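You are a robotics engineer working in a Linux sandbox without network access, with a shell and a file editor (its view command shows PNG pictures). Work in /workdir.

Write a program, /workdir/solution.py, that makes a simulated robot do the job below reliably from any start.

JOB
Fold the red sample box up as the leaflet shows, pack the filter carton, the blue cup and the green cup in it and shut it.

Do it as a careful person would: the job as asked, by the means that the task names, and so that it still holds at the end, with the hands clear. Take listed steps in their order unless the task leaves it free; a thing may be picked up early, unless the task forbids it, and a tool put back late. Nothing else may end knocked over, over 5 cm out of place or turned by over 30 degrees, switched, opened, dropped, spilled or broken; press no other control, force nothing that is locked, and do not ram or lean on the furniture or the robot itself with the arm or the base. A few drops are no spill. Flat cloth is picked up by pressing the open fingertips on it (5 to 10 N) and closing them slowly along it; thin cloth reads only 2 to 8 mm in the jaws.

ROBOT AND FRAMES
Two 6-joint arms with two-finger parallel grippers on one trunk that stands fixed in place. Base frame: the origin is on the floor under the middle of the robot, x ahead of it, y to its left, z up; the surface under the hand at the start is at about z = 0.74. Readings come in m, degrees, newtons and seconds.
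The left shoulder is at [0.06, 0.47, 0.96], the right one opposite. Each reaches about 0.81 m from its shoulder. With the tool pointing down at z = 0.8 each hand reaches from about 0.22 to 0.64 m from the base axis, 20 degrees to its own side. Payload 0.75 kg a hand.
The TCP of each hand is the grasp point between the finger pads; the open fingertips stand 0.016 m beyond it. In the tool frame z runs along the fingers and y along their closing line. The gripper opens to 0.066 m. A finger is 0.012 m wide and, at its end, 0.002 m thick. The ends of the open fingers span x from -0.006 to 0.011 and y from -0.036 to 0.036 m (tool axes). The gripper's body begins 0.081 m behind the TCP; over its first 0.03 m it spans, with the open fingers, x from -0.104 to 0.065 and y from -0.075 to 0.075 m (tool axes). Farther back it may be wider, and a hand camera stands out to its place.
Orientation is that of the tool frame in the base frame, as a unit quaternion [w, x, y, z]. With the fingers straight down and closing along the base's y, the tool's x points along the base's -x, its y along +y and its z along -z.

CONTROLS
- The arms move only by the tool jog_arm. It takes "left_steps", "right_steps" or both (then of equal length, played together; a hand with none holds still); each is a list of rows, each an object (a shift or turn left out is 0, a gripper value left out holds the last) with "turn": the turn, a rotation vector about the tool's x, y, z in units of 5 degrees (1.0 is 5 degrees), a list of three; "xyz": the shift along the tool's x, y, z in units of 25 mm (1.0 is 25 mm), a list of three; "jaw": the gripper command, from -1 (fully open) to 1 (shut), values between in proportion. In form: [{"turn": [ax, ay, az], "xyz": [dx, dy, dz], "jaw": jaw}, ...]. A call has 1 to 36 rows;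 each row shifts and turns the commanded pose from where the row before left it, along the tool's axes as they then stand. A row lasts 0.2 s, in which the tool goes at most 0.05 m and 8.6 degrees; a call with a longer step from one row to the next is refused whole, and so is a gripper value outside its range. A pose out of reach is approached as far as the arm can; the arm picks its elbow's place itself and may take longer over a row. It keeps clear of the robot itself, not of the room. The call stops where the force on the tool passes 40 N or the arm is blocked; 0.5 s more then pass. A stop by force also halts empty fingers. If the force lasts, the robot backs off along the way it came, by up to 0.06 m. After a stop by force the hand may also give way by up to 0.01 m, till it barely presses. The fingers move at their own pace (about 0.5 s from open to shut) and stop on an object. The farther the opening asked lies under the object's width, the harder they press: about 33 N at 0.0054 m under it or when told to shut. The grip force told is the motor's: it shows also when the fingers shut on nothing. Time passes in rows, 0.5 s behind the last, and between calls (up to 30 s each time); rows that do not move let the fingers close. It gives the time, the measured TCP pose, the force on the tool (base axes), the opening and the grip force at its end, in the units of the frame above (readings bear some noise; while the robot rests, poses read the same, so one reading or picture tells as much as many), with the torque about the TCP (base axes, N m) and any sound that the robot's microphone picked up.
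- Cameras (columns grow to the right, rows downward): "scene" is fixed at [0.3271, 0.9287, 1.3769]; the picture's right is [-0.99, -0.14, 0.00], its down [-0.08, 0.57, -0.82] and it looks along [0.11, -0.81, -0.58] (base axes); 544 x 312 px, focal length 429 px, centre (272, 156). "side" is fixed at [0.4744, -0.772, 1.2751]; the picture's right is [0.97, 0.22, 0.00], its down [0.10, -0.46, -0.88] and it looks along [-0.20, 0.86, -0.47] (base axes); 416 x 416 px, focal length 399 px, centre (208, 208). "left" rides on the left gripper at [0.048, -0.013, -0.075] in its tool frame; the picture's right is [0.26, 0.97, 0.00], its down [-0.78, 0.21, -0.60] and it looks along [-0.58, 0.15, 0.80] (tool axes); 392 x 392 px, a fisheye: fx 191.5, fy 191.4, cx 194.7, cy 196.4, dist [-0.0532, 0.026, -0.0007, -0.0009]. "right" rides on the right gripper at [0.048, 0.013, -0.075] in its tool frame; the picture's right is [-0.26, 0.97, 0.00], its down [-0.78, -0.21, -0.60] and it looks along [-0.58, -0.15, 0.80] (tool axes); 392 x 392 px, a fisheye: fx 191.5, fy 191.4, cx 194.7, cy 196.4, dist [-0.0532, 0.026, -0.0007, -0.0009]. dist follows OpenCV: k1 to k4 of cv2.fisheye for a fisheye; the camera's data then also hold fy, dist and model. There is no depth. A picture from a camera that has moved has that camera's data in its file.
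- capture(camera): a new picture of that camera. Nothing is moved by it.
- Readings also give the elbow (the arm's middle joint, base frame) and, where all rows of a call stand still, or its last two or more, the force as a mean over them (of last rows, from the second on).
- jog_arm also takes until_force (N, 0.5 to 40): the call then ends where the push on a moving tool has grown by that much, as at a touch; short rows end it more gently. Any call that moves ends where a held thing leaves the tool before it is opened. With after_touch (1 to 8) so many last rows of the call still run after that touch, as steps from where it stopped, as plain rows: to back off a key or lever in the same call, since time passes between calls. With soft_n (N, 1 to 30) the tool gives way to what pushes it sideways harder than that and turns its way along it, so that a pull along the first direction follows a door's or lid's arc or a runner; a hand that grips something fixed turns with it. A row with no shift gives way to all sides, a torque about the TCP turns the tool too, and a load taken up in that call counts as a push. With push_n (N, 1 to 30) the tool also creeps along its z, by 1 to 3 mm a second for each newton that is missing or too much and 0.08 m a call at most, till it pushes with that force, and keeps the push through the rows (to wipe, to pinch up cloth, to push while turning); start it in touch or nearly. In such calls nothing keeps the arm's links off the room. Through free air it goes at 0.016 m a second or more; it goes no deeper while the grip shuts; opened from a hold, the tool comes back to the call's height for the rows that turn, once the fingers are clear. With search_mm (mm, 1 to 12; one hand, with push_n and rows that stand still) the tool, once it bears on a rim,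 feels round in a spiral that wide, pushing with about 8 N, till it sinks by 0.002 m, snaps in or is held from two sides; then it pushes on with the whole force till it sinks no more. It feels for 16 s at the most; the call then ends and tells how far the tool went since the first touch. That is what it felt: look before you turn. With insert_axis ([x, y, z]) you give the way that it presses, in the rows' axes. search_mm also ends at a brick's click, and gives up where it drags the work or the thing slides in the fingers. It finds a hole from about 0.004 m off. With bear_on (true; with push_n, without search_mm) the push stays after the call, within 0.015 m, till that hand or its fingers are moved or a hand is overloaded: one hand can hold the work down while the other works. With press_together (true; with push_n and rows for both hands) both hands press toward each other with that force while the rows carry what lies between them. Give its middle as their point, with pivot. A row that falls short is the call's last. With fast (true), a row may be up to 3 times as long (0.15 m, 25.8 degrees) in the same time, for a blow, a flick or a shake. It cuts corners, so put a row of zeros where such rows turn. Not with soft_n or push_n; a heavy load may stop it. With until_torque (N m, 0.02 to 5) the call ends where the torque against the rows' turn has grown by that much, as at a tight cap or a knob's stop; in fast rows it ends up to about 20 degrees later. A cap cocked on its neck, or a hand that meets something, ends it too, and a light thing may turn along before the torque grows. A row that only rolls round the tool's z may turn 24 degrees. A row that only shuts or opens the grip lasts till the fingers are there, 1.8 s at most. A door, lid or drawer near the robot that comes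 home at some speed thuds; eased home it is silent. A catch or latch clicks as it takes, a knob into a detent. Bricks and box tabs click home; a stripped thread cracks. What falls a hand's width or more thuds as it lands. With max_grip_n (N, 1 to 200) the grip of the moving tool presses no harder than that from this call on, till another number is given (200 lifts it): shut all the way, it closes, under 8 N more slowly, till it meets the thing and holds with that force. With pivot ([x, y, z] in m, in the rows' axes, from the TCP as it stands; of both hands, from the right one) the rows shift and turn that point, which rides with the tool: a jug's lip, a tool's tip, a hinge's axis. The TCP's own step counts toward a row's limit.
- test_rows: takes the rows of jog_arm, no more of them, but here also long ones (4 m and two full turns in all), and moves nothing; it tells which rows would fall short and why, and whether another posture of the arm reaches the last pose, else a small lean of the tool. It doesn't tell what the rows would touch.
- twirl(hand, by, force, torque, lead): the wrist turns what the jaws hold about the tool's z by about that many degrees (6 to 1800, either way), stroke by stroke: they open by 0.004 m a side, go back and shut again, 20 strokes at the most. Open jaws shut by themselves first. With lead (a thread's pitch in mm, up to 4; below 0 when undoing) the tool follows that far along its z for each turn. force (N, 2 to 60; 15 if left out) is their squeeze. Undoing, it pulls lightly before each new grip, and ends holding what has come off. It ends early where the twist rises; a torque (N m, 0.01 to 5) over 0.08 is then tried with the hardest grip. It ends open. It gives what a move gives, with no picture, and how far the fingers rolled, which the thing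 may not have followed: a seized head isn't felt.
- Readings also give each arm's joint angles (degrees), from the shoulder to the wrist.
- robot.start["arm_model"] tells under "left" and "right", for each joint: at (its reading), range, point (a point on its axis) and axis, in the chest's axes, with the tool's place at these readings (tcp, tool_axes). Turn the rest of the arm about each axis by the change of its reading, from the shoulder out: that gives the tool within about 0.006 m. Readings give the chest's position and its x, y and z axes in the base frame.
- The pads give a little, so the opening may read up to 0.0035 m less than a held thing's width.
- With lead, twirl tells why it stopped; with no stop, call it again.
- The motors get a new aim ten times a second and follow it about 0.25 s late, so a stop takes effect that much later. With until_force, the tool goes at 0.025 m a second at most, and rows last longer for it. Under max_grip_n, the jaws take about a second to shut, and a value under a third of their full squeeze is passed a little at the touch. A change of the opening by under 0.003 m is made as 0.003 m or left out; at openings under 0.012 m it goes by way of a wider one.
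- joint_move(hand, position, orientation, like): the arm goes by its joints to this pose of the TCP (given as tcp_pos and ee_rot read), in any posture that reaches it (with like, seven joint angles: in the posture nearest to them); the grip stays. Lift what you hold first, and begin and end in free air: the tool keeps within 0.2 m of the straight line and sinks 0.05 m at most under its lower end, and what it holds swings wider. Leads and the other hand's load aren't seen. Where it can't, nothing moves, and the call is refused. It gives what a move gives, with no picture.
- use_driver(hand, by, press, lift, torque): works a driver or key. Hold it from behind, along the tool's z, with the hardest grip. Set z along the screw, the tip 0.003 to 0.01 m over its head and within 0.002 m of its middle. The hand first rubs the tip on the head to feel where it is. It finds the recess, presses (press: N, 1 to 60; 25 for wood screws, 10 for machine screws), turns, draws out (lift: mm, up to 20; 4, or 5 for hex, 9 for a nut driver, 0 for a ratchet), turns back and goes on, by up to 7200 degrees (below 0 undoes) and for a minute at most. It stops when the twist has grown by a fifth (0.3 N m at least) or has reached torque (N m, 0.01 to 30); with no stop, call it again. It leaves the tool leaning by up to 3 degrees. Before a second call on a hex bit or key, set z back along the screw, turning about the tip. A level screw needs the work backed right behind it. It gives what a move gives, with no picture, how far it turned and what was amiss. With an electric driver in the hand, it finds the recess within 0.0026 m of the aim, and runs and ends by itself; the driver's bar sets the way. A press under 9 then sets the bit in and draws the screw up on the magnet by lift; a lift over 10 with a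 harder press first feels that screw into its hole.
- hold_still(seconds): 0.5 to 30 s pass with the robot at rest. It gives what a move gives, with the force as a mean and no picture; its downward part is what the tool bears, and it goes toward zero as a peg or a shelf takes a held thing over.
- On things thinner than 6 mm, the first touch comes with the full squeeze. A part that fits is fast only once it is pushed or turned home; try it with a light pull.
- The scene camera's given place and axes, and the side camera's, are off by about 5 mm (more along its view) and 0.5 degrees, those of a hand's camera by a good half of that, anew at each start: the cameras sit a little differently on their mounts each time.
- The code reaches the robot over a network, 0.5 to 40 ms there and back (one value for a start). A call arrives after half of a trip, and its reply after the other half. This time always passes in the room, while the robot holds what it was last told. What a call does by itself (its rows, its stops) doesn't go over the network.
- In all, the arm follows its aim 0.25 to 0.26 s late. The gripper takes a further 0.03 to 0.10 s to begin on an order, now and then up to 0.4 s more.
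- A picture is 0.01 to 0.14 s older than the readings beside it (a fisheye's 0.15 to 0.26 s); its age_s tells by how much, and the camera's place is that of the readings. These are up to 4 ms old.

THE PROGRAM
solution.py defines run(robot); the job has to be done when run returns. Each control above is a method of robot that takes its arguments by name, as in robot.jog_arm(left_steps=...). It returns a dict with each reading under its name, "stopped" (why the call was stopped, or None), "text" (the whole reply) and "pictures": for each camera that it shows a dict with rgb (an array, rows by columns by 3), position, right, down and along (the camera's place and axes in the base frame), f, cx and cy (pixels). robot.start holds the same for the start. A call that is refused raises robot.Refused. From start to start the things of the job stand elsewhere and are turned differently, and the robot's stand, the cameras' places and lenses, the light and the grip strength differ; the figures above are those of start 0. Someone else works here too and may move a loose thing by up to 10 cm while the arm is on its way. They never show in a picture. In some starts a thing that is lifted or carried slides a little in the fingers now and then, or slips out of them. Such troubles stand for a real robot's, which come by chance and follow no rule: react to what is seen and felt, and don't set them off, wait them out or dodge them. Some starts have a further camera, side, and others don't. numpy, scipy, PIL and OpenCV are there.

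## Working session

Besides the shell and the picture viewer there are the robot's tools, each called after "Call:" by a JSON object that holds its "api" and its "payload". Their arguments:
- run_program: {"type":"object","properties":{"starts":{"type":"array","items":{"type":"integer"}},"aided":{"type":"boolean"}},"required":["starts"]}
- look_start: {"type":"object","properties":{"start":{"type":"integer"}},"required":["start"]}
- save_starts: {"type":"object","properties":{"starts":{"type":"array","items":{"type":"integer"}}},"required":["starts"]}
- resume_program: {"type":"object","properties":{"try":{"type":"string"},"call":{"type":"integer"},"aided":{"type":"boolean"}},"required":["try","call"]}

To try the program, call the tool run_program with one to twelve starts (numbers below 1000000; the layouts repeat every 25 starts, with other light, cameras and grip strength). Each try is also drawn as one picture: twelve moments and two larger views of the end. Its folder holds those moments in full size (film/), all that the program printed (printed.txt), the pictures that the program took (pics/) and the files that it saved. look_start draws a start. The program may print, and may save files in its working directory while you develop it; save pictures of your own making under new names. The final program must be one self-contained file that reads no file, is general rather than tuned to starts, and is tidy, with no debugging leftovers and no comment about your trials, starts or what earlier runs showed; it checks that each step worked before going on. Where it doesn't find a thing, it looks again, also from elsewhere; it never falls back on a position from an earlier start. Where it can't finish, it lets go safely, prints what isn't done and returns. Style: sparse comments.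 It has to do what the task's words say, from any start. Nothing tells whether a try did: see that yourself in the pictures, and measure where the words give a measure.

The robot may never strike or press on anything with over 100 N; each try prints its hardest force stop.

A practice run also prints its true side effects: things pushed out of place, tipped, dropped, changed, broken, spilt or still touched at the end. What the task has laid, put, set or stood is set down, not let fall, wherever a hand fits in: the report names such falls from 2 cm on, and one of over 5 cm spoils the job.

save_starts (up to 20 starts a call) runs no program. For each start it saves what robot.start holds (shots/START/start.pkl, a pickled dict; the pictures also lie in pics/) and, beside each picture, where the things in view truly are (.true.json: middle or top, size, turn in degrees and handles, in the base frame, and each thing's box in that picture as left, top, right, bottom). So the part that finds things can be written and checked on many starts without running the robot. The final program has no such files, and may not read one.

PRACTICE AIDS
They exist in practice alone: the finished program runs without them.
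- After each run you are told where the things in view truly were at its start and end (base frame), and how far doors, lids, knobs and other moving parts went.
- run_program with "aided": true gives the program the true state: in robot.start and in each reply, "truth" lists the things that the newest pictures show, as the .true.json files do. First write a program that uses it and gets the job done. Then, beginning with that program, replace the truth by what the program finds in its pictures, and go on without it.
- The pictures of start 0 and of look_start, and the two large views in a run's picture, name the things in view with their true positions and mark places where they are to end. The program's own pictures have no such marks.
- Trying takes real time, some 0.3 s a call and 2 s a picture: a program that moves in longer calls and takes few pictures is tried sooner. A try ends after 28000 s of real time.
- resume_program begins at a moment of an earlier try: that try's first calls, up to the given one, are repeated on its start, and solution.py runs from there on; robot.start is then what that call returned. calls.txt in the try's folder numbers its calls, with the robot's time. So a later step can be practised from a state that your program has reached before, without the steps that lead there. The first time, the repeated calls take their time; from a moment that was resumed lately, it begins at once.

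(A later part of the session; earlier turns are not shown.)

```bash
cd /workdir; cat src/g_job.py
```

```text
# ---------------------------------------------------------------- ways of touching the box

FORK = 30.0
LEANS = (-50, -75, -25, -100), (15, 25, 35, 45), (0, 90, -90)


def fingers(finger, gap):
    return np.vstack([finger_points(f, gap, 2) for f in ((finger,) if finger else (1, -1))])


def resting(point, R, finger=0, gap=0.0):
    """The way in which a fingertip stands on a level face at the point."""
    way = Way(point, R, tip(finger, gap), gap=gap)
    way.tcp[2] += point[2] - (way.tcp + fingers(finger, gap) @ R.T)[:, 2].min()
    return way


class Handling(Eyes):
    def turned(self, azimuth, tilt, roll=0, side=1):
        return tool(self.box.pose[2] + azimuth * side, tilt, roll * side)

    def against(self, name, angles, R, finger, gap, reach, slide=0.0, push=0.0):
        """The way in which a finger pushes on the outer face of a panel, or (push below 0) stays that far off it."""
        turn, shift = self.box.frames(angles)[name]
        point = self.box.point(name, reach, slide, -CARD / 2, angles)
        way = Way(point, R, tip(finger, gap), turn[:, 2] * max(push, 0), float(gap))
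        flat, outline = (way.tcp + fingers(finger, way.gap) @ R.T - shift) @ turn, PANELS[name][3]
        over = ((flat[:, :2] > outline.min(0)) & (flat[:, :2] < outline.max(0))).all(1)
        way.tcp -= turn[:, 2] * (flat[over, 2].max(initial=0) + max(-push, 0))
        return way

    def pinching(self, name, angles, reach, slide, lean, flip, above=0.0):
        """The way in which the jaws straddle a panel, pointing at its crease (lean 0) or along it (90)."""
        turn, way = self.box.frames(angles)[name][0], PANELS[name][2]
        c, s = cos_sin(lean)
        y, z = turn[:, 2] * flip, -turn @ (way * c + abs(np.cross(way, Z)) * s)
        return Way(self.box.point(name, reach, slide, above, angles), np.c_[np.cross(y, z), y, z], tip(0, 0))

    def wedge(self, back, lid, reach, turn, gap):
        """The way in which one fingertip bears on the lid while the jaws, turned off its plane, span the flap."""
        angles = {'back': back, 'lid': lid}
        outward, _, inward = self.box.frames(angles)['lid'][0].T
        c, s = cos_sin(turn)
        y = inward * c + outward * s
        z = rot(y * -15) @ (inward * s - outward * c)
        return Way(self.box.point('lid', reach, -30, -CARD / 2, angles), np.c_[np.cross(y, z), y, z],
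                   vec(4.5, -gap / 2, 16.2), gap=float(gap))

    def side_grip(self):
        return self.pinching(('side', -1), {}, 28, 0, 0, -1)

    def front_grip(self):
        return self.pinching('front', {'front': 90}, 15, 50, 0, 1, 2.8)

    def pressing(self, arm, spots, beside=(), moves=(np.zeros(3),), leans=LEANS):
        """The way to press on one of the spots that leaves most room, also after these changes of the box's pose."""
        def plan(spot, azimuth, tilt, roll):
            R = tool(azimuth * arm.side, tilt, roll * arm.side)
            return [resting(Box(*self.box.pose + move).world(*spot), R) for move in moves]
        return plan(*self.choose(arm, plan, spots, *leans, beside=beside, clear=True))[0]

    def press(self, arm, way, force):
        arm.holding = way
        if way.point[2] < TABLE + 20:
            self.travel(arm, way.shifted(Z * 65))
            self.check()
        else:
            self.travel(arm, way.shifted(Z * 25))
        self.move({arm: [way.shifted(Z * 3)]}, 10)
        self.settle(arm, 1.5)
        self.move({arm: [way.shifted(0, -Z * force)]}, 3)

    def release(self, *arms, height=40):
        ways = {arm: Way(*arm.pose(arm.aim)) for arm in arms}
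        self.move({arm: [way, way.shifted(height * Z)] for arm, way in ways.items()}, 8)

    def grip(self, arm, gap, force=200):
        self.send({arm: [(arm.aim, gap, arm.push, arm.at)]}, 2, max_grip_n=force)

    def clamp(self, arm, target, *unsure, depth=40, thick=1.8):
        """Takes a panel between the jaws; target gives the way for the box as last seen."""
        for _ in range(3):
            before = target()
            before.gap = FORK
            self.travel(arm, before.shifted(-depth * before.R[:, 2]))
            self.check(*unsure)
            way = target()
            if np.linalg.norm(way.tcp - before.tcp) < 15:
                break
        self.move({arm: [way.shifted((8 - depth) * way.R[:, 2]), way]}, 8)
        self.settle(arm)
        self.grip(arm, 0)
        self.say('clamped', arm)
        if abs(arm.width - thick) > 1.3:
            raise Failed('the jaws missed the card')

    def unclamp(self, arm, depth=40):
        self.grip(arm, 24)
        p, R = arm.pose(arm.aim)
        self.move({arm: [Way(p - depth * R[:, 2], R)]})

    def slide(self, arm, grip, pose):
        """Slides the box to the pose by the wall in the jaws."""
        start, ways = self.box.pose, []
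        for t in np.linspace(0, 1, 6)[1:]:
            self.box.pose = start + (pose - start) * t
            ways.append(grip())
        self.move({arm: ways}, 8)
        self.settle(arm)
        self.move({arm: [ways[-1].shifted(0, -5 * Z)]})
        self.look()


# ---------------------------------------------------------------- the job

# Where the box is worked on: within both arms' reach, with the lid turned away from the leaflet.
FOR_SIDES, FOR_FRONT, FOR_BACK = vec(327, -124, -3), vec(370, -90, -30), vec(335, -40, -50)
FOR_FAR_WING, FOR_FLAP = vec(305, -30, -78), vec(345, -40, -38)
FOR_PACKING, FOR_LID = vec(332, -12, -17), vec(390, -50, -40)
ASIDE = {'left': ((340, 300), (310, 340), (380, 310)), 'right': ((320, -490), (410, -510), (490, -520), (310, -560))}
PLACES = {'filter carton': (12, 45), 'blue cup': (-10, -2), 'green cup': (11, -53)}
# front wall, its tool's azimuth and tilt, reach and slide on the inner wall
RAISING = ((12, -90, 50, 26, 75), (25, -80, 45, 28, 72), (40, -60, 38, 30, 66), (55, -40, 30, 33, 58),
           (70, -20, 24, 36, 50), (80, 0, 20, 37, 44), (90, 0, 20, 37, 44))
# front wall, wall top, inner wall, tool's tilt, opening, reach, push
ROLLING = ((70, 2, 2, 20, 50, 40, 2), (90, 9, 8, 20, 50, 40, 6), (90, 22, 12, 20, 50, 40, 6), (86, 42, 14, 20, 50, 40, 5),
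           (84, 62, 16, 20, 50, 41, 4), (80, 80, 18, 20, 50, 41, 4), (80, 88, 20, 18, 50, 41, 4), (87, 90, 32, 10, 47, 42, 4),
           (90, 95, 42, 0, 43, 43, 3), (90, 95, 50, 0, 38, 43, 3), (90, 95, 58, 0, 33, 43, 3), (90, 95, 64, 0, 28, 43, 3))


class Job(Handling):
    def lies_at(self, pose, within):
        return (abs(self.box.pose - pose) < within).all()

    def drag_blank(self):
        change = FOR_SIDES - self.box.pose
        moves = [change * share for share in ((0, 0, 0), (0, 0.5, 0.5), (0.3, 1, 1), (1, 1, 1))]
        ways = {}
        for arm in self.arms:
            self.park(arm)
        for arm in self.arms:
            spots = [(x, y * arm.side, CARD) for x, y in ((0, 110), (45, 110), (90, 110), (-45, 110), (135, 65), (0, 50), (-100, 55))]
            spots = [spot for spot in spots if self.box.distance(self.box.world(spot)) < 1][:4]
            ways[arm] = self.pressing(arm, spots, list(ways.values()), moves)
            self.travel(arm, ways[arm].shifted(30 * Z))
        self.check()
        self.move({arm: [way.shifted(3 * Z), way.shifted(0, -9 * Z)] for arm, way in ways.items()}, 5)
        paths = {}
        for arm, way in ways.items():
            points = np.array([Box(*self.box.pose + move).world(self.box.local(way.point)) for move in moves])
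            paths[arm] = [Way(b, way.R, way.at, 5 * unit(b - a) - 9 * Z) for a, b in zip(points, points[1:])]
        self.move(paths, 8)
        self.move({arm: [path[-1].shifted(path[-1].point - arm.where(path[-1].at), path[-1].push)]
                   for arm, path in paths.items()}, 4)
        self.box.pose = FOR_SIDES.copy()
        self.say('dragged', *self.arms)
        self.release(*self.arms, height=60)
        self.look()

    def fetch_blank(self):
        if not self.lies_at(FOR_SIDES, (25, 35, 12)):
            self.drag_blank()

    def sweeping(self, arm, start):
        name, R = ('side', arm.side), self.turned(-90, 20, -90, arm.side)
        return [self.against(name, {name: a}, R, arm.side, FORK, np.interp(a, (20, 60), (44, 40)), push=5)
                for a in (*np.linspace(start, 129, 8), 132, 135, 138, 141)]

    def prising(self, name, slide, flip):
        """Ways in which one fingertip stands just inside a crease, and the jaws span the flat panel and turn it up."""
        _, at, way, _ = PANELS[name]
        outward = self.box.R @ way
        level = np.c_[np.cross(outward * flip, -Z), outward * flip, -Z]
        foot = self.box.world(at + abs(np.cross(way, Z)) * slide - 4 * way + Z * CARD / 2)
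        return [Way(foot, rot(np.cross(outward, Z) * turn) @ level, vec(5, -flip * 29, 16.2), gap=56.0)
                for turn in (-2.8, -2, -1, 1, 4, 8, 13, 22, 37)]

    def prise(self, name):
        """Lifts a side off the table by the friction of a finger on its cut edge."""
        arm = self.right
        option = self.choose(arm, lambda *o: self.prising(name, *o), (0, -25, 25), (1, -1))
        self.park(self.left)
        self.travel(arm, self.prising(name, *option)[0].shifted(25 * Z))
        self.check()
        ways = self.prising(name, *option)
        self.move({arm: [ways[0].shifted(4 * Z)]}, 6)
        self.settle(arm)
        self.move({arm: [ways[0].shifted(0, -20 * Z)]}, 3)
        self.say('pressed', arm)
        self.grip(arm, 0, 13)
        self.say('spanned', arm)
        for way in ways[1:]:
            way.gap = None
            self.move({arm: [way.shifted(0, -20 * Z)]})
            self.say('prising', arm)
            if arm.width < 40:
                break
        else:
            self.wait(6)
        self.move({arm: [way.shifted(0, -8 * Z)]})
        self.grip(arm, 62)
        self.move({arm: [way, way.shifted(-55 * way.R[:, 2])]})
        self.box.angles[name] = 20.0
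        self.look(name)
        self.say('prised')

    def fold_side(self, arm):
        name, other = ('side', arm.side), self.other(arm)
        for least in (16, 9, 9):
            self.fetch_blank()
            if self.box.angles[name] < least:
                self.prise(name)
        if self.box.angles[name] < 9:
            raise Failed('the side slipped off the fingertip')
        self.park(arm)
        spots = [(0, y * other.side, CARD) for y in (30, 45, 15)]
        self.press(other, self.pressing(other, spots, self.sweeping(arm, 20)[::2] + self.sweeping(arm, 20)[-1:]), 15)
        self.travel(arm, self.sweeping(arm, max(self.box.angles[name], 19))[0].shifted(self.box.R @ Y * 25 * arm.side))
        self.check(name)
        if self.box.angles[name] < 14:
            raise Failed('the side is too low for a finger')
        ways = self.sweeping(arm, max(self.box.angles[name] - 3, 14))
        self.move({arm: ways[:-4]}, 5)
        for way in ways[-4:]:
            if np.linalg.norm(arm.force) < 22:
                self.move({arm: [way]}, 5)
        self.say('over', arm)
        self.wait(10)
        self.move({arm: [self.against(name, {name: a}, ways[0].R, arm.side, FORK, reach, push=push)
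                         for a, reach, push in ((120, 40, 0), (100, 40, 0), (80, 40, -8), (80, 80, -10))]}, 8)
        self.release(other, height=60)
        self.box.angles[name] = 79.0
        self.look(name)

    def ear_twisting(self, name, lean, flip):
        return [self.pinching(name, {name: a}, 38, 3 * name[1], lean * name[1], flip)
                for a in np.linspace(self.box.angles[name], 146, 9)]

    def fold_ear(self, name):
        arm, other = self.arms[::name[1]]
        self.fetch_blank()
        option = self.choose(arm, lambda *o: self.ear_twisting(name, *o)[::2], (90, 105, 75, 118), (1, -1))
        far = 1 if name[0] == 'front ear' else -1
        spots = [(x * far, y * other.side, CARD) for x, y in ((0, 20), (10, 0), (110, 10), (110, 50))]
        hold = self.pressing(other, spots, self.ear_twisting(name, *option)[::2])
        self.park(arm)
        self.press(other, hold, 15)
        self.clamp(arm, lambda: self.ear_twisting(name, *option)[0], ('side', name[1]), name)
        ways = self.ear_twisting(name, *option)
        self.move({arm: ways[1:]})
        self.say('over', arm, other)
        self.wait(10)
        self.move({arm: ways[-2:-5:-1]})
        self.unclamp(arm)
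        self.release(other, height=60)
        self.box.angles[name] = 85.0
        self.look(name)

    def raising(self):
        return [self.against('inner', {'front': front, 'top': 3, 'inner': 3}, self.turned(azimuth, tilt, -90), 1, OPEN,
                             reach, slide, 3) for front, azimuth, tilt, reach, slide in RAISING]

    def rolling(self, stops=ROLLING):
        return [self.against('inner', {'front': front, 'top': top, 'inner': inner}, self.turned(0, tilt, -90), -1, gap,
                             reach, 44, push) for front, top, inner, tilt, gap, reach, push in stops]

    def hold_base(self):
        spots = [(x, y, CARD) for x, y in ((25, -40), (10, -40), (25, -25), (35, -55))]
        self.press(self.right, self.pressing(self.right, spots, self.raising()[::3] + self.rolling()[::3]), 20)

    def under_front(self):
        return resting(self.box.world(-145, 74, 3), self.turned(-90, 50, -90), 1, OPEN)

    def raise_front(self):
        """The right hand tips the box, so that a left finger gets under the front wall and can push it up."""
        left, right, box = self.left, self.right, self.box
        if not self.lies_at(FOR_FRONT, (25, 35, 12)):
            self.fetch_blank()
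        self.park(left)
        self.clamp(right, self.side_grip, ('side', -1))
        self.slide(right, self.side_grip, FOR_FRONT)
        outside = box.R @ Y * 30 + 3 * Z
        self.travel(left, self.under_front().shifted(outside + 20 * Z))
        self.look()
        level = Way(*right.pose(right.aim))
        self.move({left: [self.under_front().shifted(outside)], right: [level.swung(box.world(272, 0, 0), box.R @ Y * 4.5)]}, 5)
        self.settle(left, 1.5)
        self.move({left: [self.under_front()]}, 5)
        self.move({right: [level]}, 5)
        self.unclamp(right)
        self.say('under', left)
        self.hold_base()
        self.look()
        self.move({left: self.raising()}, 5)
        self.say('raised', left, right)
        self.wait(3)
        self.move({left: [self.against('inner', {'front': front}, self.turned(0, 20, -90), 1, OPEN, reach, 44, push)
                          for front, reach, push in ((70, 37, 0), (52, 40, -8), (52, 75, -8))]})
        box.angles['front'] = 52.0
        self.look('front')

    def roll_in(self):
        """Rolls the inner wall over and pinches it to the front wall."""
        left, right, box = self.left, self.right, self.box
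        front, top, inner = (box.angles[name] for name in ('front', 'top', 'inner'))
        start = self.rolling([(front, top, inner, 20, 50, 40, -10)])[0]
        self.travel(left, start.shifted(25 * Z))
        self.move({left: [start]})
        for way in self.rolling([stop for stop in ROLLING if sum(stop[:3]) > front + top + inner]):
< truncated lines 312-353 >
..., 1): 89, ('side', -1): 89,
                           ('front ear', 1): 90, ('front ear', -1): 90})
        self.park(right)
        self.look('front')
        if 'click' not in self.sounds:
            raise Failed('the tabs did not click')

    def hold_front(self, pose):
        if self.left.width > 12:
            self.clamp(self.left, self.front_grip, depth=55, thick=8.3)
        self.slide(self.left, self.front_grip, pose)

    def back_raising(self, lean, flip):
        ways = [self.pinching('flap', {'back': back}, 24, -45, lean, flip) for back in (0, 10, 20, 30, 45, 60, 75, 90)]
        return self.pitched(ways)

    def pitched(self, ways):
        hinge = self.box.world(-65.5, 0, 0)
        return [way.swung(hinge, self.box.R @ Y * -pitch) for way, pitch in zip(ways, (16, 12, 6, 0, 0, 0, 0, 0))]

    def raise_back(self):
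        """The left hand tips the box, so that the right can take the flap and swing the back wall up by it."""
        left, right = self.left, self.right
        self.hold_front(FOR_BACK)
        option = self.choose(right, self.back_raising, (-30, -45, -15), (1, -1), beside=[self.front_grip()])
        start = self.back_raising(*option)[0]
        start.gap = 56.0
        self.travel(right, start.shifted(-40 * start.R[:, 2]))
        self.look('back')
        ways, holds = self.back_raising(*option), self.pitched([Way(*left.pose(left.aim))] * 8)
        self.move({left: holds[:1]})
        self.move({right: ways[:1]}, 8)
        self.grip(right, 0)
        self.say('clamped', right)
        self.move({left: holds[1:], right: ways[1:]}, 10)
        self.say('up', right)
        self.wait(8)
        self.move({right: ways[-2:-4:-1]})
        self.unclamp(right)
        self.box.angles['back'] = 40.0
        self.look('back')

    def wing_twisting(self, side, lean, flip, back):
        name, start = ('wing', side), self.box.angles['back']
        return [self.pinching(name, {name: a, 'back': start + (back - start) * min(a / 80, 1)}, 36, 30, lean, flip)
                for a in np.linspace(self.box.angles[name], 145, 9)]

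    def fold_wing(self, side):
        name, right = ('wing', side), self.right
        self.park(right)
        self.hold_front(FOR_BACK if side < 0 else FOR_FAR_WING)
        option = self.choose(right, lambda *o: self.wing_twisting(side, *o), (60, 70), (1, -1), (55, 70, 88),
                             beside=[self.front_grip()])
        self.clamp(right, lambda: self.wing_twisting(side, *option)[0], 'back', name)
        ways = self.wing_twisting(side, *option)
        self.move({right: ways[1:]})
        self.say('over', right)
        self.wait(12)
        self.move({right: ways[-2:-5:-1]})
        self.unclamp(right)
        self.box.angles[name] = 85.0
        self.look('back', name)

    def flap_twisting(self, lean, flip):
        back, lid, flap = (self.box.angles[name] for name in ('back', 'lid', 'flap'))
        return [self.pinching('flap', {'back': back + (30 - back) * t, 'lid': lid, 'flap': flap + (118 - flap) * t},
                              24, -30, lean, flip) for t in np.linspace(0, 1, 7)]

    def fold_flap(self):
        right = self.right
        self.park(right)
        self.hold_front(FOR_FLAP)
        option = self.choose(right, self.flap_twisting, (-30, -45, -15), (1, -1), beside=[self.front_grip()])
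        self.clamp(right, lambda: self.flap_twisting(*option)[0], 'back', 'flap')
        ways = self.flap_twisting(*option)
        self.move({right: ways[1:]})
        self.say('over', right)
        self.wait(8)
        self.move({right: ways[-2:-4:-1]})
        self.unclamp(right)
        self.box.angles['flap'] = 65.0
        self.look('back', 'flap')

    def wedging(self):
        back, lid = self.box.angles['back'], self.box.angles['lid']
        start = self.wedge(back, lid, 100, 0, OPEN)
        off = start.R[:, 1] * -8
        return [start.shifted(off - 45 * start.R[:, 2]), start.shifted(off), start,
                self.wedge(max(back, 60), max(lid, 4), 102, 22, OPEN), self.wedge(78, max(lid, 7), 105, 44, 60)]

    def lid_pressing(self, lid, push, azimuth, tilt, roll, slide):
        return self.against('lid', {'back': 90, 'lid': lid}, self.turned(azimuth, tilt, roll), 0, 0, 80, slide, push)

    def carry_lid(self):
        """The right hand squeezes flap and lid to a wedge and carries it over, till the flap is behind the front wall."""
        left, right, box = self.left, self.right, self.box
        self.park(right)
        self.hold_front(FOR_LID)
        self.travel(right, self.wedging()[0])
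        self.check('back', 'flap')
        self.move({right: self.wedging()[1:]}, 6)
        lid = max(box.angles['lid'], 7)
        self.move({right: [self.wedge(78, lid, *stop) for stop in
                           ((105, 44, 44), (102, 38, 39), (99, 31, 34), (96, 24, 28), (93, 18, 22))]}, 1.5, 2)
        self.say('wedged', right)
        self.move({right: [self.wedge(88, max(lid, 16), 93, 18, 22)]}, 6)
        self.unclamp(left, 55)
        box.angles.update(back=88, lid=max(lid, 16), flap=130)
        self.park(left)
        self.say('alone', right)
        self.move({right: [self.wedge(90, lid, 93, 18, 22) for lid in (30, 45, 60, 76)]}, 6)
        self.settle(right)
        self.say('down', right)
        box.angles.update(back=90, lid=76)

    def shut(self):
        """The left hand takes the lid over from the right and presses it home till its crease has settled."""
        left, right, box = self.left, self.right, self.box
        wedge, self.items = [], {}
        if box.angles['back'] + box.angles['lid'] < 160:
            self.carry_lid()
            wedge = [Way(*right.pose(right.aim), gap=28.0)]
            wedge.append(wedge[0].shifted(-45 * wedge[0].R[:, 2]))
        option = self.choose(left, lambda *o: [self.lid_pressing(a, 0, *o) for a in (72, 90)],
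                             (-70, -90, -110), (40, 30), (0, 90, -90), (50, 62), beside=wedge)
        self.travel(left, self.lid_pressing(box.angles['lid'], -30, *option))
        self.check('lid')
        self.move({left: [self.lid_pressing(box.angles['lid'], push, *option) for push in (0, 3)]}, 5)
        if wedge:
            self.grip(right, 28)
            self.move({right: wedge[1:]}, 5)
        self.say('let go', left)
        self.move({left: [self.lid_pressing(a, 2, *option) for a in (86, 91)]}, 3)
        self.settle(left)
        box.angles.update(lid=90, flap=90)
        self.park(right)
        self.wait(12)
        self.say('home', left)
        self.release(left)
        self.park(left)
        self.look('back', 'lid')

    def arm_for(self, name):
        return self.right if self.items[name].round else self.left

    def carrying(self, name, spot, heading, turn, tilt, lean):
        """The ways over an item, round it, and with it set down on the spot."""
        arm, item = self.arm_for(name), self.items[name]
        facing = np.degrees(np.arctan2(*(item.pose[:2] - shoulder(arm.side)[:2])[::-1]))
        azimuth = turn + (facing if item.round else item.pose[2] + 180 * round((facing - item.pose[2]) / 180))
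        up, R, width = 7 if item.round else 12 + abs(lean) / 4, rot(X * lean) @ tool(0, tilt), item.size[1]
        start = Way(item.place + Z * up, rz(azimuth) @ R, tip(0, 0), gap=min(width + 22, OPEN))
        end = Way(spot + Z * (up + 1), rz(heading) @ R, tip(0, 0), gap=width + (4 if item.round else 8 + abs(lean) / 3))
        return [start.shifted(-55 * start.R[:, 2]), start, end]

    def pick_up(self, name, spot, headings):
        """Grips an item in a way in which it can be set down on the spot, the tool facing one of the headings."""
        arm, item = self.arm_for(name), self.items[name]
        plan = functools.partial(self.carrying, name, spot)
        turns, leans = ((0, 30, -30, 60, -60, 90, -90), (0,)) if item.round else ((0, 180), (0, 12, -12, 22, -22))
        for _ in range(4):
            self.in_hand = name
            option = self.choose(arm, plan, headings, turns, (0, 15, -15, 30, -30, 42), leans, enough=15)
            self.in_hand = None
            before = plan(*option)[0]
            self.travel(arm, before)
            self.look()
            above, start, end = plan(*option)
            if np.linalg.norm(above.tcp - before.tcp) < 12 and np.linalg.norm(rotvec(above.R @ before.R.T)) < 12:
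                break
        if item.error > 4:
            item.pose = None
            raise Failed(f'the {name} is not under the hand')
        self.move({arm: [above.shifted(10 * start.R[:, 2]), start]}, 8)
        self.settle(arm)
        self.grip(arm, 0, 10)
        self.say('got', arm)
        if not -14 < arm.width - item.size[1] < 3 + abs(option[-1]) / 3:
            raise Failed(f'the jaws missed the {name}')
        arm.carrying, self.in_hand, start.gap = True, name, None
        return start, end

    def carry(self, name, start, end):
        """Carries the item in the jaws low over the table, till it hangs over the end."""
        arm, item = self.arm_for(name), self.items[name]
        path = np.linspace(start.point, end.point, 30)
        lift = LIFT if all(o.distance(path).min() > 55 for o in self.items.values() if o is not item) else 42
        self.move({arm: [start.shifted(lift * Z), end.shifted(lift * Z), end.shifted(LIFT * Z)]}, 14)
        self.settle(arm)
        item.pose = np.r_[end.point[:2], item.pose[2] + rotvec(end.R @ start.R.T)[2]]

    def set_down(self, name, end, opening):
        arm, item = self.arm_for(name), self.items[name]
        self.move({arm: [end]}, 6, 1)
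        self.say('down', arm)
        arm.carrying, self.in_hand, item.pose = False, None, None
        self.grip(arm, opening)
        self.move({arm: [end.shifted(-65 * end.R[:, 2])]})
        self.grip(arm, OPEN)
        self.look()

    def is_aside(self, name):
        item = self.items[name]
        if item.pose is None:
            return False
        x, y, _ = item.pose
        return y < max(-495, min(-450, -450 - (x - 400))) if item.round else y > 260 and x < 410

    def put_aside(self, name):
        arm, others = self.arm_for(name), [self.box] + [item for n, item in self.items.items() if n != name]
        spots = sorted(ASIDE[arm.name], key=lambda spot: -min(50, *(o.distance(vec(*spot, TABLE)) for o in others)))
        start, end = self.pick_up(name, vec(*spots[0], TABLE), np.array([0, -40, 40, -80, 80]) * arm.side)
        opening, end.gap = end.gap, None
        self.carry(name, start, end)
        self.set_down(name, end, opening)

    def is_packed(self, name):
        item = self.items[name]
        return item.pose is not None and (abs(self.box.local(item.place)[:2]) < (45, 70)).all()

    def pack(self, name):
        arm, item, box = self.arm_for(name), self.items[name], self.box
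        if self.left.width < 12 or not self.lies_at(FOR_PACKING, (25, 30, 15)):
            self.hold_front(FOR_PACKING)
            self.unclamp(self.left, 55)
        self.park(self.other(arm))
        self.look()
        (x, y), pose = PLACES[name], box.pose.copy()
        start, end = self.pick_up(name, box.world(x, y, CARD), pose[2] + (vec(90, -90) if item.round else vec(0, 180)))
        opening, end.gap = end.gap, None
        beside = end.shifted(box.world(10, 165 * arm.side, 0) - Box(*pose).world(x, y, CARD))
        self.carry(name, start, beside)
        self.look()
        if not self.lies_at(pose, (14, 14, 7)):
            raise Failed('the box has moved')
        # The item may sit off the middle of the jaws.
        turn = 0 if item.round else (box.pose[2] - item.pose[2] + 90) % 180 - 90
        end = beside.swung(item.place, Z * turn).shifted(box.world(x, y, CARD) - item.place)
        log('in hand', item.place - beside.point, turn, item.error)
        self.move({arm: [beside.shifted(65 * Z), end.shifted(62 * Z), end.shifted(38 * Z)]}, 14)
        self.settle(arm)
        self.set_down(name, end, opening)

    def let_go(self):
        """Takes both hands off whatever they touch; an item in the jaws is set down first."""
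        for arm in self.arms:
            arm.restart()
        for arm in self.arms:
            p, R = arm.pose()
            if arm.carrying and arm.width > 25:
                with contextlib.suppress(Stopped):
                    self.move({arm: [Way(p + Z * (TABLE + 12 - arm.where(tip(0, 0))[2]), R)]}, 4)
            arm.carrying = False
            self.grip(arm, min(max(arm.width + 12, 24), OPEN))
        if self.in_hand:
            self.items[self.in_hand].pose, self.in_hand = None, None
        for arm in self.arms:
            p, R = arm.pose()
            self.move({arm: [Way(p - 45 * R[:, 2] + 10 * Z, R)]}, 8)
        for arm in self.arms:
            self.park(arm)
            self.align(arm, arm.aim)

    def steps(self):
        """What is to be done, how to do it, how to tell that it is done, and the creases that it may change."""
        def beyond(name, angle):
            return lambda: self.box.angles[name] > angle
        call, hinges = functools.partial, ('back', 'lid', 'flap')
        for name in sorted(SIZES, key=lambda n: self.items[n].pose[1]):
            yield f'move the {name} aside', call(self.put_aside, name), call(self.is_aside, name), ()
        yield 'bring the blank within reach', self.drag_blank, call(self.lies_at, FOR_SIDES, (10, 14, 5)), ()
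        for arm in self.arms:
            side = 'side', arm.side
            yield f'fold the {arm.name} side', call(self.fold_side, arm), beyond(side, 70), (side,)
        for ear in (('front ear', 1), ('back ear', 1), ('back ear', -1), ('front ear', -1)):
            yield f'fold a {ear[0]}', call(self.fold_ear, ear), beyond(ear, 72), (ear,)
        yield 'lock the front wall', self.fold_front, beyond('front', 80), ('front', 'top', 'inner')
        yield 'raise the back wall', self.raise_back, beyond('back', 28), hinges
        for wing in (('wing', -1), ('wing', 1)):
            yield 'fold a wing', call(self.fold_wing, wing[1]), beyond(wing, 74), ('back', wing)
        yield 'fold the flap', self.fold_flap, beyond('flap', 50), hinges
        for name in SIZES:
            yield f'pack the {name}', call(self.pack, name), call(self.is_packed, name), ()
        yield 'shut the lid', self.shut, lambda: self.box.angles['back'] + self.box.angles['lid'] > 174, hinges

    def ensure(self, step, done, creases):
        """Does a step unless it is done; after trouble lets go, looks anew and tries again."""
        for attempt in range(5):
            try:
                if attempt:
                    self.let_go()
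                    self.inspect(creases)
                if not done() and attempt < 4:
                    step()
                if done():
                    return
                log('NOT DONE')
            except Failed as trouble:
                log('TROUBLE', trouble)
        raise Failed('it did not work in four attempts')
```

```bash
cd /workdir; sed -n 300,358p src/g_job.py; cat src/e_robot.py
```

```text
                          for front, reach, push in ((70, 37, 0), (52, 40, -8), (52, 75, -8))]})
        box.angles['front'] = 52.0
        self.look('front')

    def roll_in(self):
        """Rolls the inner wall over and pinches it to the front wall."""
        left, right, box = self.left, self.right, self.box
        front, top, inner = (box.angles[name] for name in ('front', 'top', 'inner'))
        start = self.rolling([(front, top, inner, 20, 50, 40, -10)])[0]
        self.travel(left, start.shifted(25 * Z))
        self.move({left: [start]})
        for way in self.rolling([stop for stop in ROLLING if sum(stop[:3]) > front + top + inner]):
            self.move({left: [way], right: [right.holding.shifted(0, -20 * Z - 0.7 * way.push * (1, 1, 0))]}, 4)
            self.say('roll', left)
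        self.grip(left, 0)
        self.say('pinched', left)

    def rock(self):
        """Shears the pinched walls against each other, which drives the tabs down."""
        for tilt in (7, -2, 7, -2):
            way = Way(self.box.world(-65.6, 44, 9), self.turned(0, tilt, -90), tip(1, self.left.width), gap=0)
            self.move({self.left: [way]}, rest=2)
            self.say('rock', self.left)

    def press_in(self):
        """Presses on the wall top, the fingertips' broad side across it, while the pinch is eased and rocked."""
        left, right, box = self.left, self.right, self.box
        box.angles.update(front=90, top=70, inner=110)
        spots, across = [(-59.5, y, 54) for y in (-45, -60, -30)], ((-90 - box.pose[2],), (25, 35, 45), (90, -90))
        self.press(right, self.pressing(right, spots, [Way(*left.pose(left.aim), gap=14.0)], leans=across), 22)
        for _ in range(4):
            self.say('pressed', left, right)
            self.grip(left, 14)
            self.say('eased', left, right)
            if 'click' in self.sounds:
                self.wait(8)
                break
            self.grip(left, 0)
            self.rock()
        self.release(right)

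    def fold_front(self):
        left, right, box = self.left, self.right, self.box
        if box.angles['front'] < 30:
            self.raise_front()
        else:
            self.hold_base()
        self.sounds = ''
        self.roll_in()
        self.rock()
        self.release(right, height=70)
        self.press_in()
        self.unclamp(left, 60)
        box.angles.update({'front': 90, 'top': 88, 'inner': 91, ('side', 1): 89, ('side', -1): 89,
                           ('front ear', 1): 90, ('front ear', -1): 90})
        self.park(right)
        self.look('front')
        if 'click' not in self.sounds:
            raise Failed('the tabs did not click')


# ---------------------------------------------------------------- moving

PLATE = vec(-300, -700, 775), vec(178, 700, 835)
TALL = 270.0
ASTRAY = vec(0.6, 1.3, 1.1, 1.2, 1.2, 1.2)


class Stopped(Failed):
    pass


class Hands:
    """Both arms, what stands round them, and moves that keep clear of it."""

    def __init__(self, robot):
        self.robot, self.sounds = robot, ''
        self.left, self.right = self.arms = [Arm(name, robot.start) for name in SIGN]
        self.box, self.items = Box(380, -60, 0), {name: Item(name) for name in SIZES}
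        self.obstacles, self.in_hand = None, None
        self.lens = {name: Camera(picture) for name, picture in robot.start['pictures'].items()}
        self.fixed = {name: np.zeros(6) for name in self.lens if name not in SIGN}  # each fixed camera's correction

    def other(self, arm):
        return self.left if arm is self.right else self.right

    def take(self, reply):
        for arm in self.arms:
            arm.read(reply)
        self.sounds += str(reply.get('heard') or '')
        return reply

    def wait(self, seconds):
        self.take(self.robot.hold_still(seconds=seconds))

    def picture(self, name):
        camera = Camera(self.robot.capture(camera=name)['pictures'][name])
        if name in SIGN:
            camera.p, camera.R = getattr(self, name).camera_pose()
        else:
            camera.move(self.fixed[name])
        return camera

    def pictures(self):
        self.wait(0.5)
        return [self.picture(name) for name in (*self.fixed, *SIGN)]

    def send(self, steps, rest=0, **options):
        """Plays each arm's steps (joints, opening, push, point pushed with), then rest rows that stand still."""
        steps = {arm: s + [s[-1]] * rest for arm, s in steps.items()}
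        done, count = 0, len(next(iter(steps.values())))
        for _ in range(30):
            rows = {arm.name + '_steps': [arm.row(*step) for step in s[done:done + 36]] for arm, s in steps.items()}
            stopped = self.take(self.robot.jog_arm(**rows, **options))['stopped']
            if stopped:
                # A stop drops the commands of both arms. Card that gives way in the jaws causes one, too.
                steps = {arm: steps.get(arm) or [(arm.aim, arm.gap, arm.push, arm.at)] * count for arm in self.arms}
                for arm in self.arms:
                    arm.restart()
                if 'left the tool' not in stopped or any(arm.carrying for arm in self.arms):
                    break
            done += max(int(re.search(r'row (\d+)', stopped + ' row 1')[1]) - 1, 0) if stopped else 36
            if done >= count:
                return
        raise Stopped(stopped)

    def move(self, paths, pace=12, rest=0):
        """Takes each arm straight through its list of ways, pace mm a row."""
        steps = {arm: [(arm.aim, arm.gap, arm.push)] for arm in paths}
        for ways in zip(*paths.values()):
            legs = [(arm, way, *arm.pose(steps[arm][-1][0]), *steps[arm][-1][1:3]) for arm, way in zip(paths, ways)]
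            n = max(max(1, np.linalg.norm(way.tcp - p) / pace, np.linalg.norm(rotvec(R.T @ way.R)) / 5,
                        np.linalg.norm(way.push - push) / 4) for _, way, p, R, _, push in legs)
            for t in np.linspace(0, 1, int(np.ceil(n)) + 1)[1:]:
                for arm, way, p, R, gap, push in legs:
                    turn, point = R @ rot(rotvec(R.T @ way.R) * t), p + R @ way.at
                    q = arm.joints(point + (way.point - point) * t - turn @ way.at, turn)
                    opening = gap if way.gap is None else gap + (way.gap - gap) * t
                    steps[arm].append((q, opening, push + (way.push - push) * t, way.at))
        self.send({arm: s[1:] for arm, s in steps.items()}, rest)

    def settle(self, arm, within=1.0):
        for _ in range(4):
            if np.linalg.norm(arm.pose()[0] - arm.pose(arm.aim)[0]) < within:
                break
            arm.correct()
            self.send({arm: [(arm.aim, arm.gap)]}, 1)

    def room_distance(self, points):
        near = block_distance(points, *PLATE)
        beside = map_coordinates(self.obstacles, ((points - GROUND[0, 0])[..., :2] / CELL).T, order=1, mode='nearest')
        near = np.minimum(near, np.maximum(beside.T, points[..., 2] - TABLE - TALL))
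        for name, item in self.items.items():
            if name != self.in_hand:
                near = np.minimum(near, item.distance(points))
        return near

    def clearance(self, arm, q):
        points, other = arm.body(q), self.other(arm)
        return min(points[:, 2].min() - TABLE, self.room_distance(points).min(), self.box.distance(points).min(),
                   apart((*arm.pose(q), arm.gap), (*other.pose(other.aim), other.gap)))

    def travel(self, arm, way, rest=0):
        """Through free air to a way, by the joints and over whatever lies between."""
        if way.gap is not None and way.gap < arm.gap:
            arm.gap = way.gap
        ends = [arm.pose(arm.aim), (way.tcp, way.R)]
        home = unit((shoulder(arm.side) - way.tcp) * [1, 1, 0])
        best, route = -np.inf, None
        for shift in (0 * Z, 40 * Z, 80 * Z, 140 * Z, 80 * Z + 80 * home, 200 * Z + 60 * home):
            stops = [arm.aim, *(arm.joints(p + shift, R) for p, R in ends), arm.joints(*ends[1])]
            path = np.vstack([np.linspace(a, b, 2 + int(self.rows_between(arm, a, b)))[1:]
                              for a, b in zip(stops, stops[1:]) if abs(b - a).max() > 1e-3] or [stops[-1]])
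            room = np.array([self.clearance(arm, q) for q in [arm.aim, *path]])
            places = np.array([arm.pose(q)[0] for q in [arm.aim, *path]])
            need = np.minimum(*(room[end] + np.linalg.norm(places - places[end], axis=1) / 4 for end in (0, -1)))
            score = (room - np.minimum(need, 22)).min() - 5 * max(0, 15 - path[:, 2].min())
            if score > best:
                best, route = score, path
            if score > -2:
                break
        if best < -2: log('TIGHT', arm.name, best)
        steps = [(q, arm.gap) for q in route]
        if way.gap is not None and way.gap != arm.gap:
            steps += [(route[-1], way.gap)] * 3
        self.send({arm: steps}, rest)
        if (abs(arm.q - arm.aim) > ASTRAY).any():
            self.align(arm, arm.aim)
        else:
            arm.learn()

    def align(self, arm, q):
        """Sets the arm's command anew: rows are relative, so one that fell short shifts all later ones."""
        p, R = forward(arm.side, q - arm.middle)
        self.take(self.robot.joint_move(hand=arm.name, position=(p / 1000).tolist(), like=arm.readings,
                                        orientation=np.roll(Rotation.from_matrix(R).as_quat(), 1).tolist()))
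        arm.restart()
        arm.sent, arm.aim = q - arm.middle, q

    @staticmethod
    def rows_between(arm, a, b):
        v = np.array([jacobian(arm.side, q) @ (b - a) for q in (a, (a + b) / 2, b)])
        return max(np.linalg.norm(v[:, :3], axis=1).max() / 30, np.linalg.norm(v[:, 3:], axis=1).max() / 6.5,
                   abs(b - a).max() / 7)

    def park(self, arm):
        self.travel(arm, Way(vec(290, 310 * arm.side, 950), tool(-70 * arm.side, 22), gap=OPEN))

    def rate(self, arm, ways, beside=(), clear=False, floor=-np.inf):
        """The least room that the ways leave to the joints' limits, the surroundings, the other hand and (clear) the box."""
        joints = np.array([arm.joints(way.tcp, way.R) for way in ways])
        room = min(30, 2 * min(map(slack, joints)), 120 - abs(np.diff(joints, axis=0)).max(initial=0))
        for way in ways:
            if room > floor:
                gap = way.gap or 0.0
                points = way.tcp + hull(gap) @ way.R.T
                room = min(room, self.room_distance(points).min(), points[hull(gap)[:, 2] < -40, 2].min() - TABLE,
                           *(apart((way.tcp, way.R, gap), (w.tcp, w.R, w.gap or 0.0)) for w in beside))
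                if clear and way is ways[0]:
                    room = min(room, 2 * self.box.distance(points[points[:, 2] > way.point[2] + 15]).min())
        return room

    def choose(self, arm, plan, *options, beside=(), clear=False, enough=30):
        """Of the plan's options, each in order of preference, those that leave most room."""
        best, choice = -np.inf, None
        for index in sorted(itertools.product(*(range(len(o)) for o in options)), key=sum):
            values = [o[i] for o, i in zip(options, index)]
            if enough - sum(index) > best:
                room = min(enough, self.rate(arm, plan(*values), beside, clear, best + sum(index))) - sum(index)
                if room > best:
                    best, choice, self.room = room, values, room + sum(index)
        log('choice', arm.name, choice, self.room)
        return choice


# ---------------------------------------------------------------- looking

VIEWS = ((-50, 0, 0), (-75, 15, 70), (-50, 30, 110), (-30, 10, -40), (-85, 35, -90), (-85, 15, -130))


class Eyes(Hands):
    def view_of(self, arm, R, points, heights):
        """A clear pose, turned as R, from which the hand's camera sees most of the points."""
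        camera = copy.copy(self.lens[arm.name])
        centre, best, choice = points.mean(0), -np.inf, None
        for dx, dy, z in itertools.product(range(-200, 121, 40), range(-80, 241, 40), heights):
            way = Way(vec(centre[0] + dx, centre[1] + dy * arm.side, TABLE + z), R, gap=OPEN)
            camera.p, camera.R = way.tcp + R @ arm.mount[0], R @ arm.mount[1]
            pixels = camera.project(points)
            seen = camera.covers(pixels, 15) & ((pixels[:, 1] < 140) | (abs(pixels[:, 0] - 195) < 60))
            score = (seen * np.minimum(1, 230 / np.linalg.norm(points - camera.p, axis=1)) ** 2).mean()
            if score > max(best, 0) and slack(arm.joints(way.tcp, R)) >= 0 and self.clearance(arm, arm.joints(way.tcp, R)) > 35:
                best, choice = score, way
        return choice

    def views(self, points, turns=VIEWS[:1], heights=(170, 210)):
        """Each hand's pictures of the points, with its joint readings."""
        shots = []
        for arm in self.arms:
            for azimuth, tilt, roll in turns:
                way = self.view_of(arm, tool(azimuth * arm.side, tilt, roll * arm.side), points, heights)
                if way:
                    self.travel(arm, way, rest=3)
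                    shots.append((arm, arm.q, self.picture(arm.name)))
            self.park(arm)
        return shots

    def look(self, *unsure, guesses=({},), more=()):
        """Updates the items, the box's pose and the unsure creases; returns how far the box was from where it was thought."""
        cameras = [*more, *self.pictures()]
        for name, item in self.items.items():
            item.locate(cameras, self.in_hand == name)
        box, seen = self.box, follow([Sight(camera) for camera in cameras], self.box, unsure, guesses)
        if seen is None:
            raise Failed('the box is not to be seen')
        change, box.pose, box.angles = seen.pose - box.pose, seen.pose, seen.angles
        return np.linalg.norm(change * (1, 1, 2))

    def check(self, *unsure):
        """A last look before touching the box."""
        if self.look(*unsure) > 14:
            raise Failed('the box has moved')

    def seek(self, item):
        ring = np.c_[COMPASS.T * 120, np.full(24, TABLE)]
        for spot in (self.box.pose * (1, 1, 0), (430, -380, 0), (430, 240, 0)):
            if item.pose is None:
                item.locate([shot[2] for shot in self.views(ring + spot)])
        if item.pose is None:
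            raise Failed(f'the {item.name} is not to be seen')

    def inspect(self, creases):
        """A thorough look from both sides, taking nothing for granted about the creases."""
        guesses = [{}] + [dict.fromkeys(creases, angle) for angle in (0.0, 50.0, 89.0) if creases]
        with contextlib.suppress(Failed):
            self.look(*creases, guesses=guesses)
        shots = self.views(folded(self.box.stacked(), *FACES), VIEWS[:2])
        self.look(*creases, guesses=guesses, more=[shot[2] for shot in shots])
        for item in self.items.values():
            self.seek(item)

    def find_blank(self, cameras):
        self.box.pose = search_pose([Sight(camera) for camera in cameras], Box(380, -60, 0), vec(220, 280, 80))
        self.obstacles = map_obstacles(cameras, self.box, self.items.values())

    def calibrate(self, shots):
        """Fits the arms' errors and the blank's pose to the hands' pictures; tells whether they agree."""
        fingers = {}
        for arm in self.arms:
            cameras = [camera for a, _, camera in shots if a is arm]
            if len(cameras) < 3:
                return False
            move, firmness = arm.fit_fingers(cameras)
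            fingers[arm] = move, weights(firmness, vec(0.4, 0.4, 0.4, 0.1, 0.1, 0.1))
        for search in (10, 3):
            views = []
            for arm, q, camera in shots:
                camera.p, camera.R = arm.camera_pose(q)
                found = sight_blank(camera, self.box, search)
                if found:
                    camera.move(found[0])
                    views.append((arm, q, (self.box.local(camera.p), self.box.R.T @ camera.R),
                                  weights(found[1], vec(0.4, 0.4, 0.4, 0.08, 0.08, 0.08))))
            self.box.pose, misfits = fit_arms(self.arms, views, fingers, self.box.pose)
        log('cal', self.box.pose, misfits)
        return all(sum(view[0] is arm and misfit < 6 for view, misfit in zip(views, misfits)) >= 3 for arm in self.arms)

    def align_cameras(self, before, after):
        """Corrects the fixed cameras by the blank's outline; tells whether it lay still between their pictures."""
        rim, moves = self.box.world(RIM), {}
        for name, first, last in zip(self.fixed, before, after):
            found = [sight_blank(camera, self.box, 2, (1, 0.6)) for camera in (first, last)]
            if all(found):
                moves[name] = found[1][0]
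                if abs(first.project(rim, found[0][0]) - last.project(rim, found[1][0])).mean() > 0.6:
                    return False
        log('fixed', *moves.items())
        if moves:
            self.fixed = moves
        return bool(moves)

    def survey(self):
        """Finds the flat blank and measures the errors of the arms and the cameras against its outline."""
        self.find_blank(self.lens.values())
        for arm in self.arms:
            self.align(arm, arm.q)
            self.park(arm)
        for _ in range(3):
            before = self.pictures()
            self.find_blank(before)
            shots = self.views(self.box.world(RIM), VIEWS, (110, 150))
            if self.calibrate(shots) and self.align_cameras(before, self.pictures()):
                break
            for arm in self.arms:
                arm.offsets = np.zeros(18)
        else:
            raise Failed('the flat blank could not be measured')
        cameras = [shot[2] for shot in shots] + self.pictures()
        for item in self.items.values():
            item.locate(cameras)
        self.obstacles = map_obstacles(cameras, self.box, self.items.values())
        for item in self.items.values():
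            self.seek(item)
```

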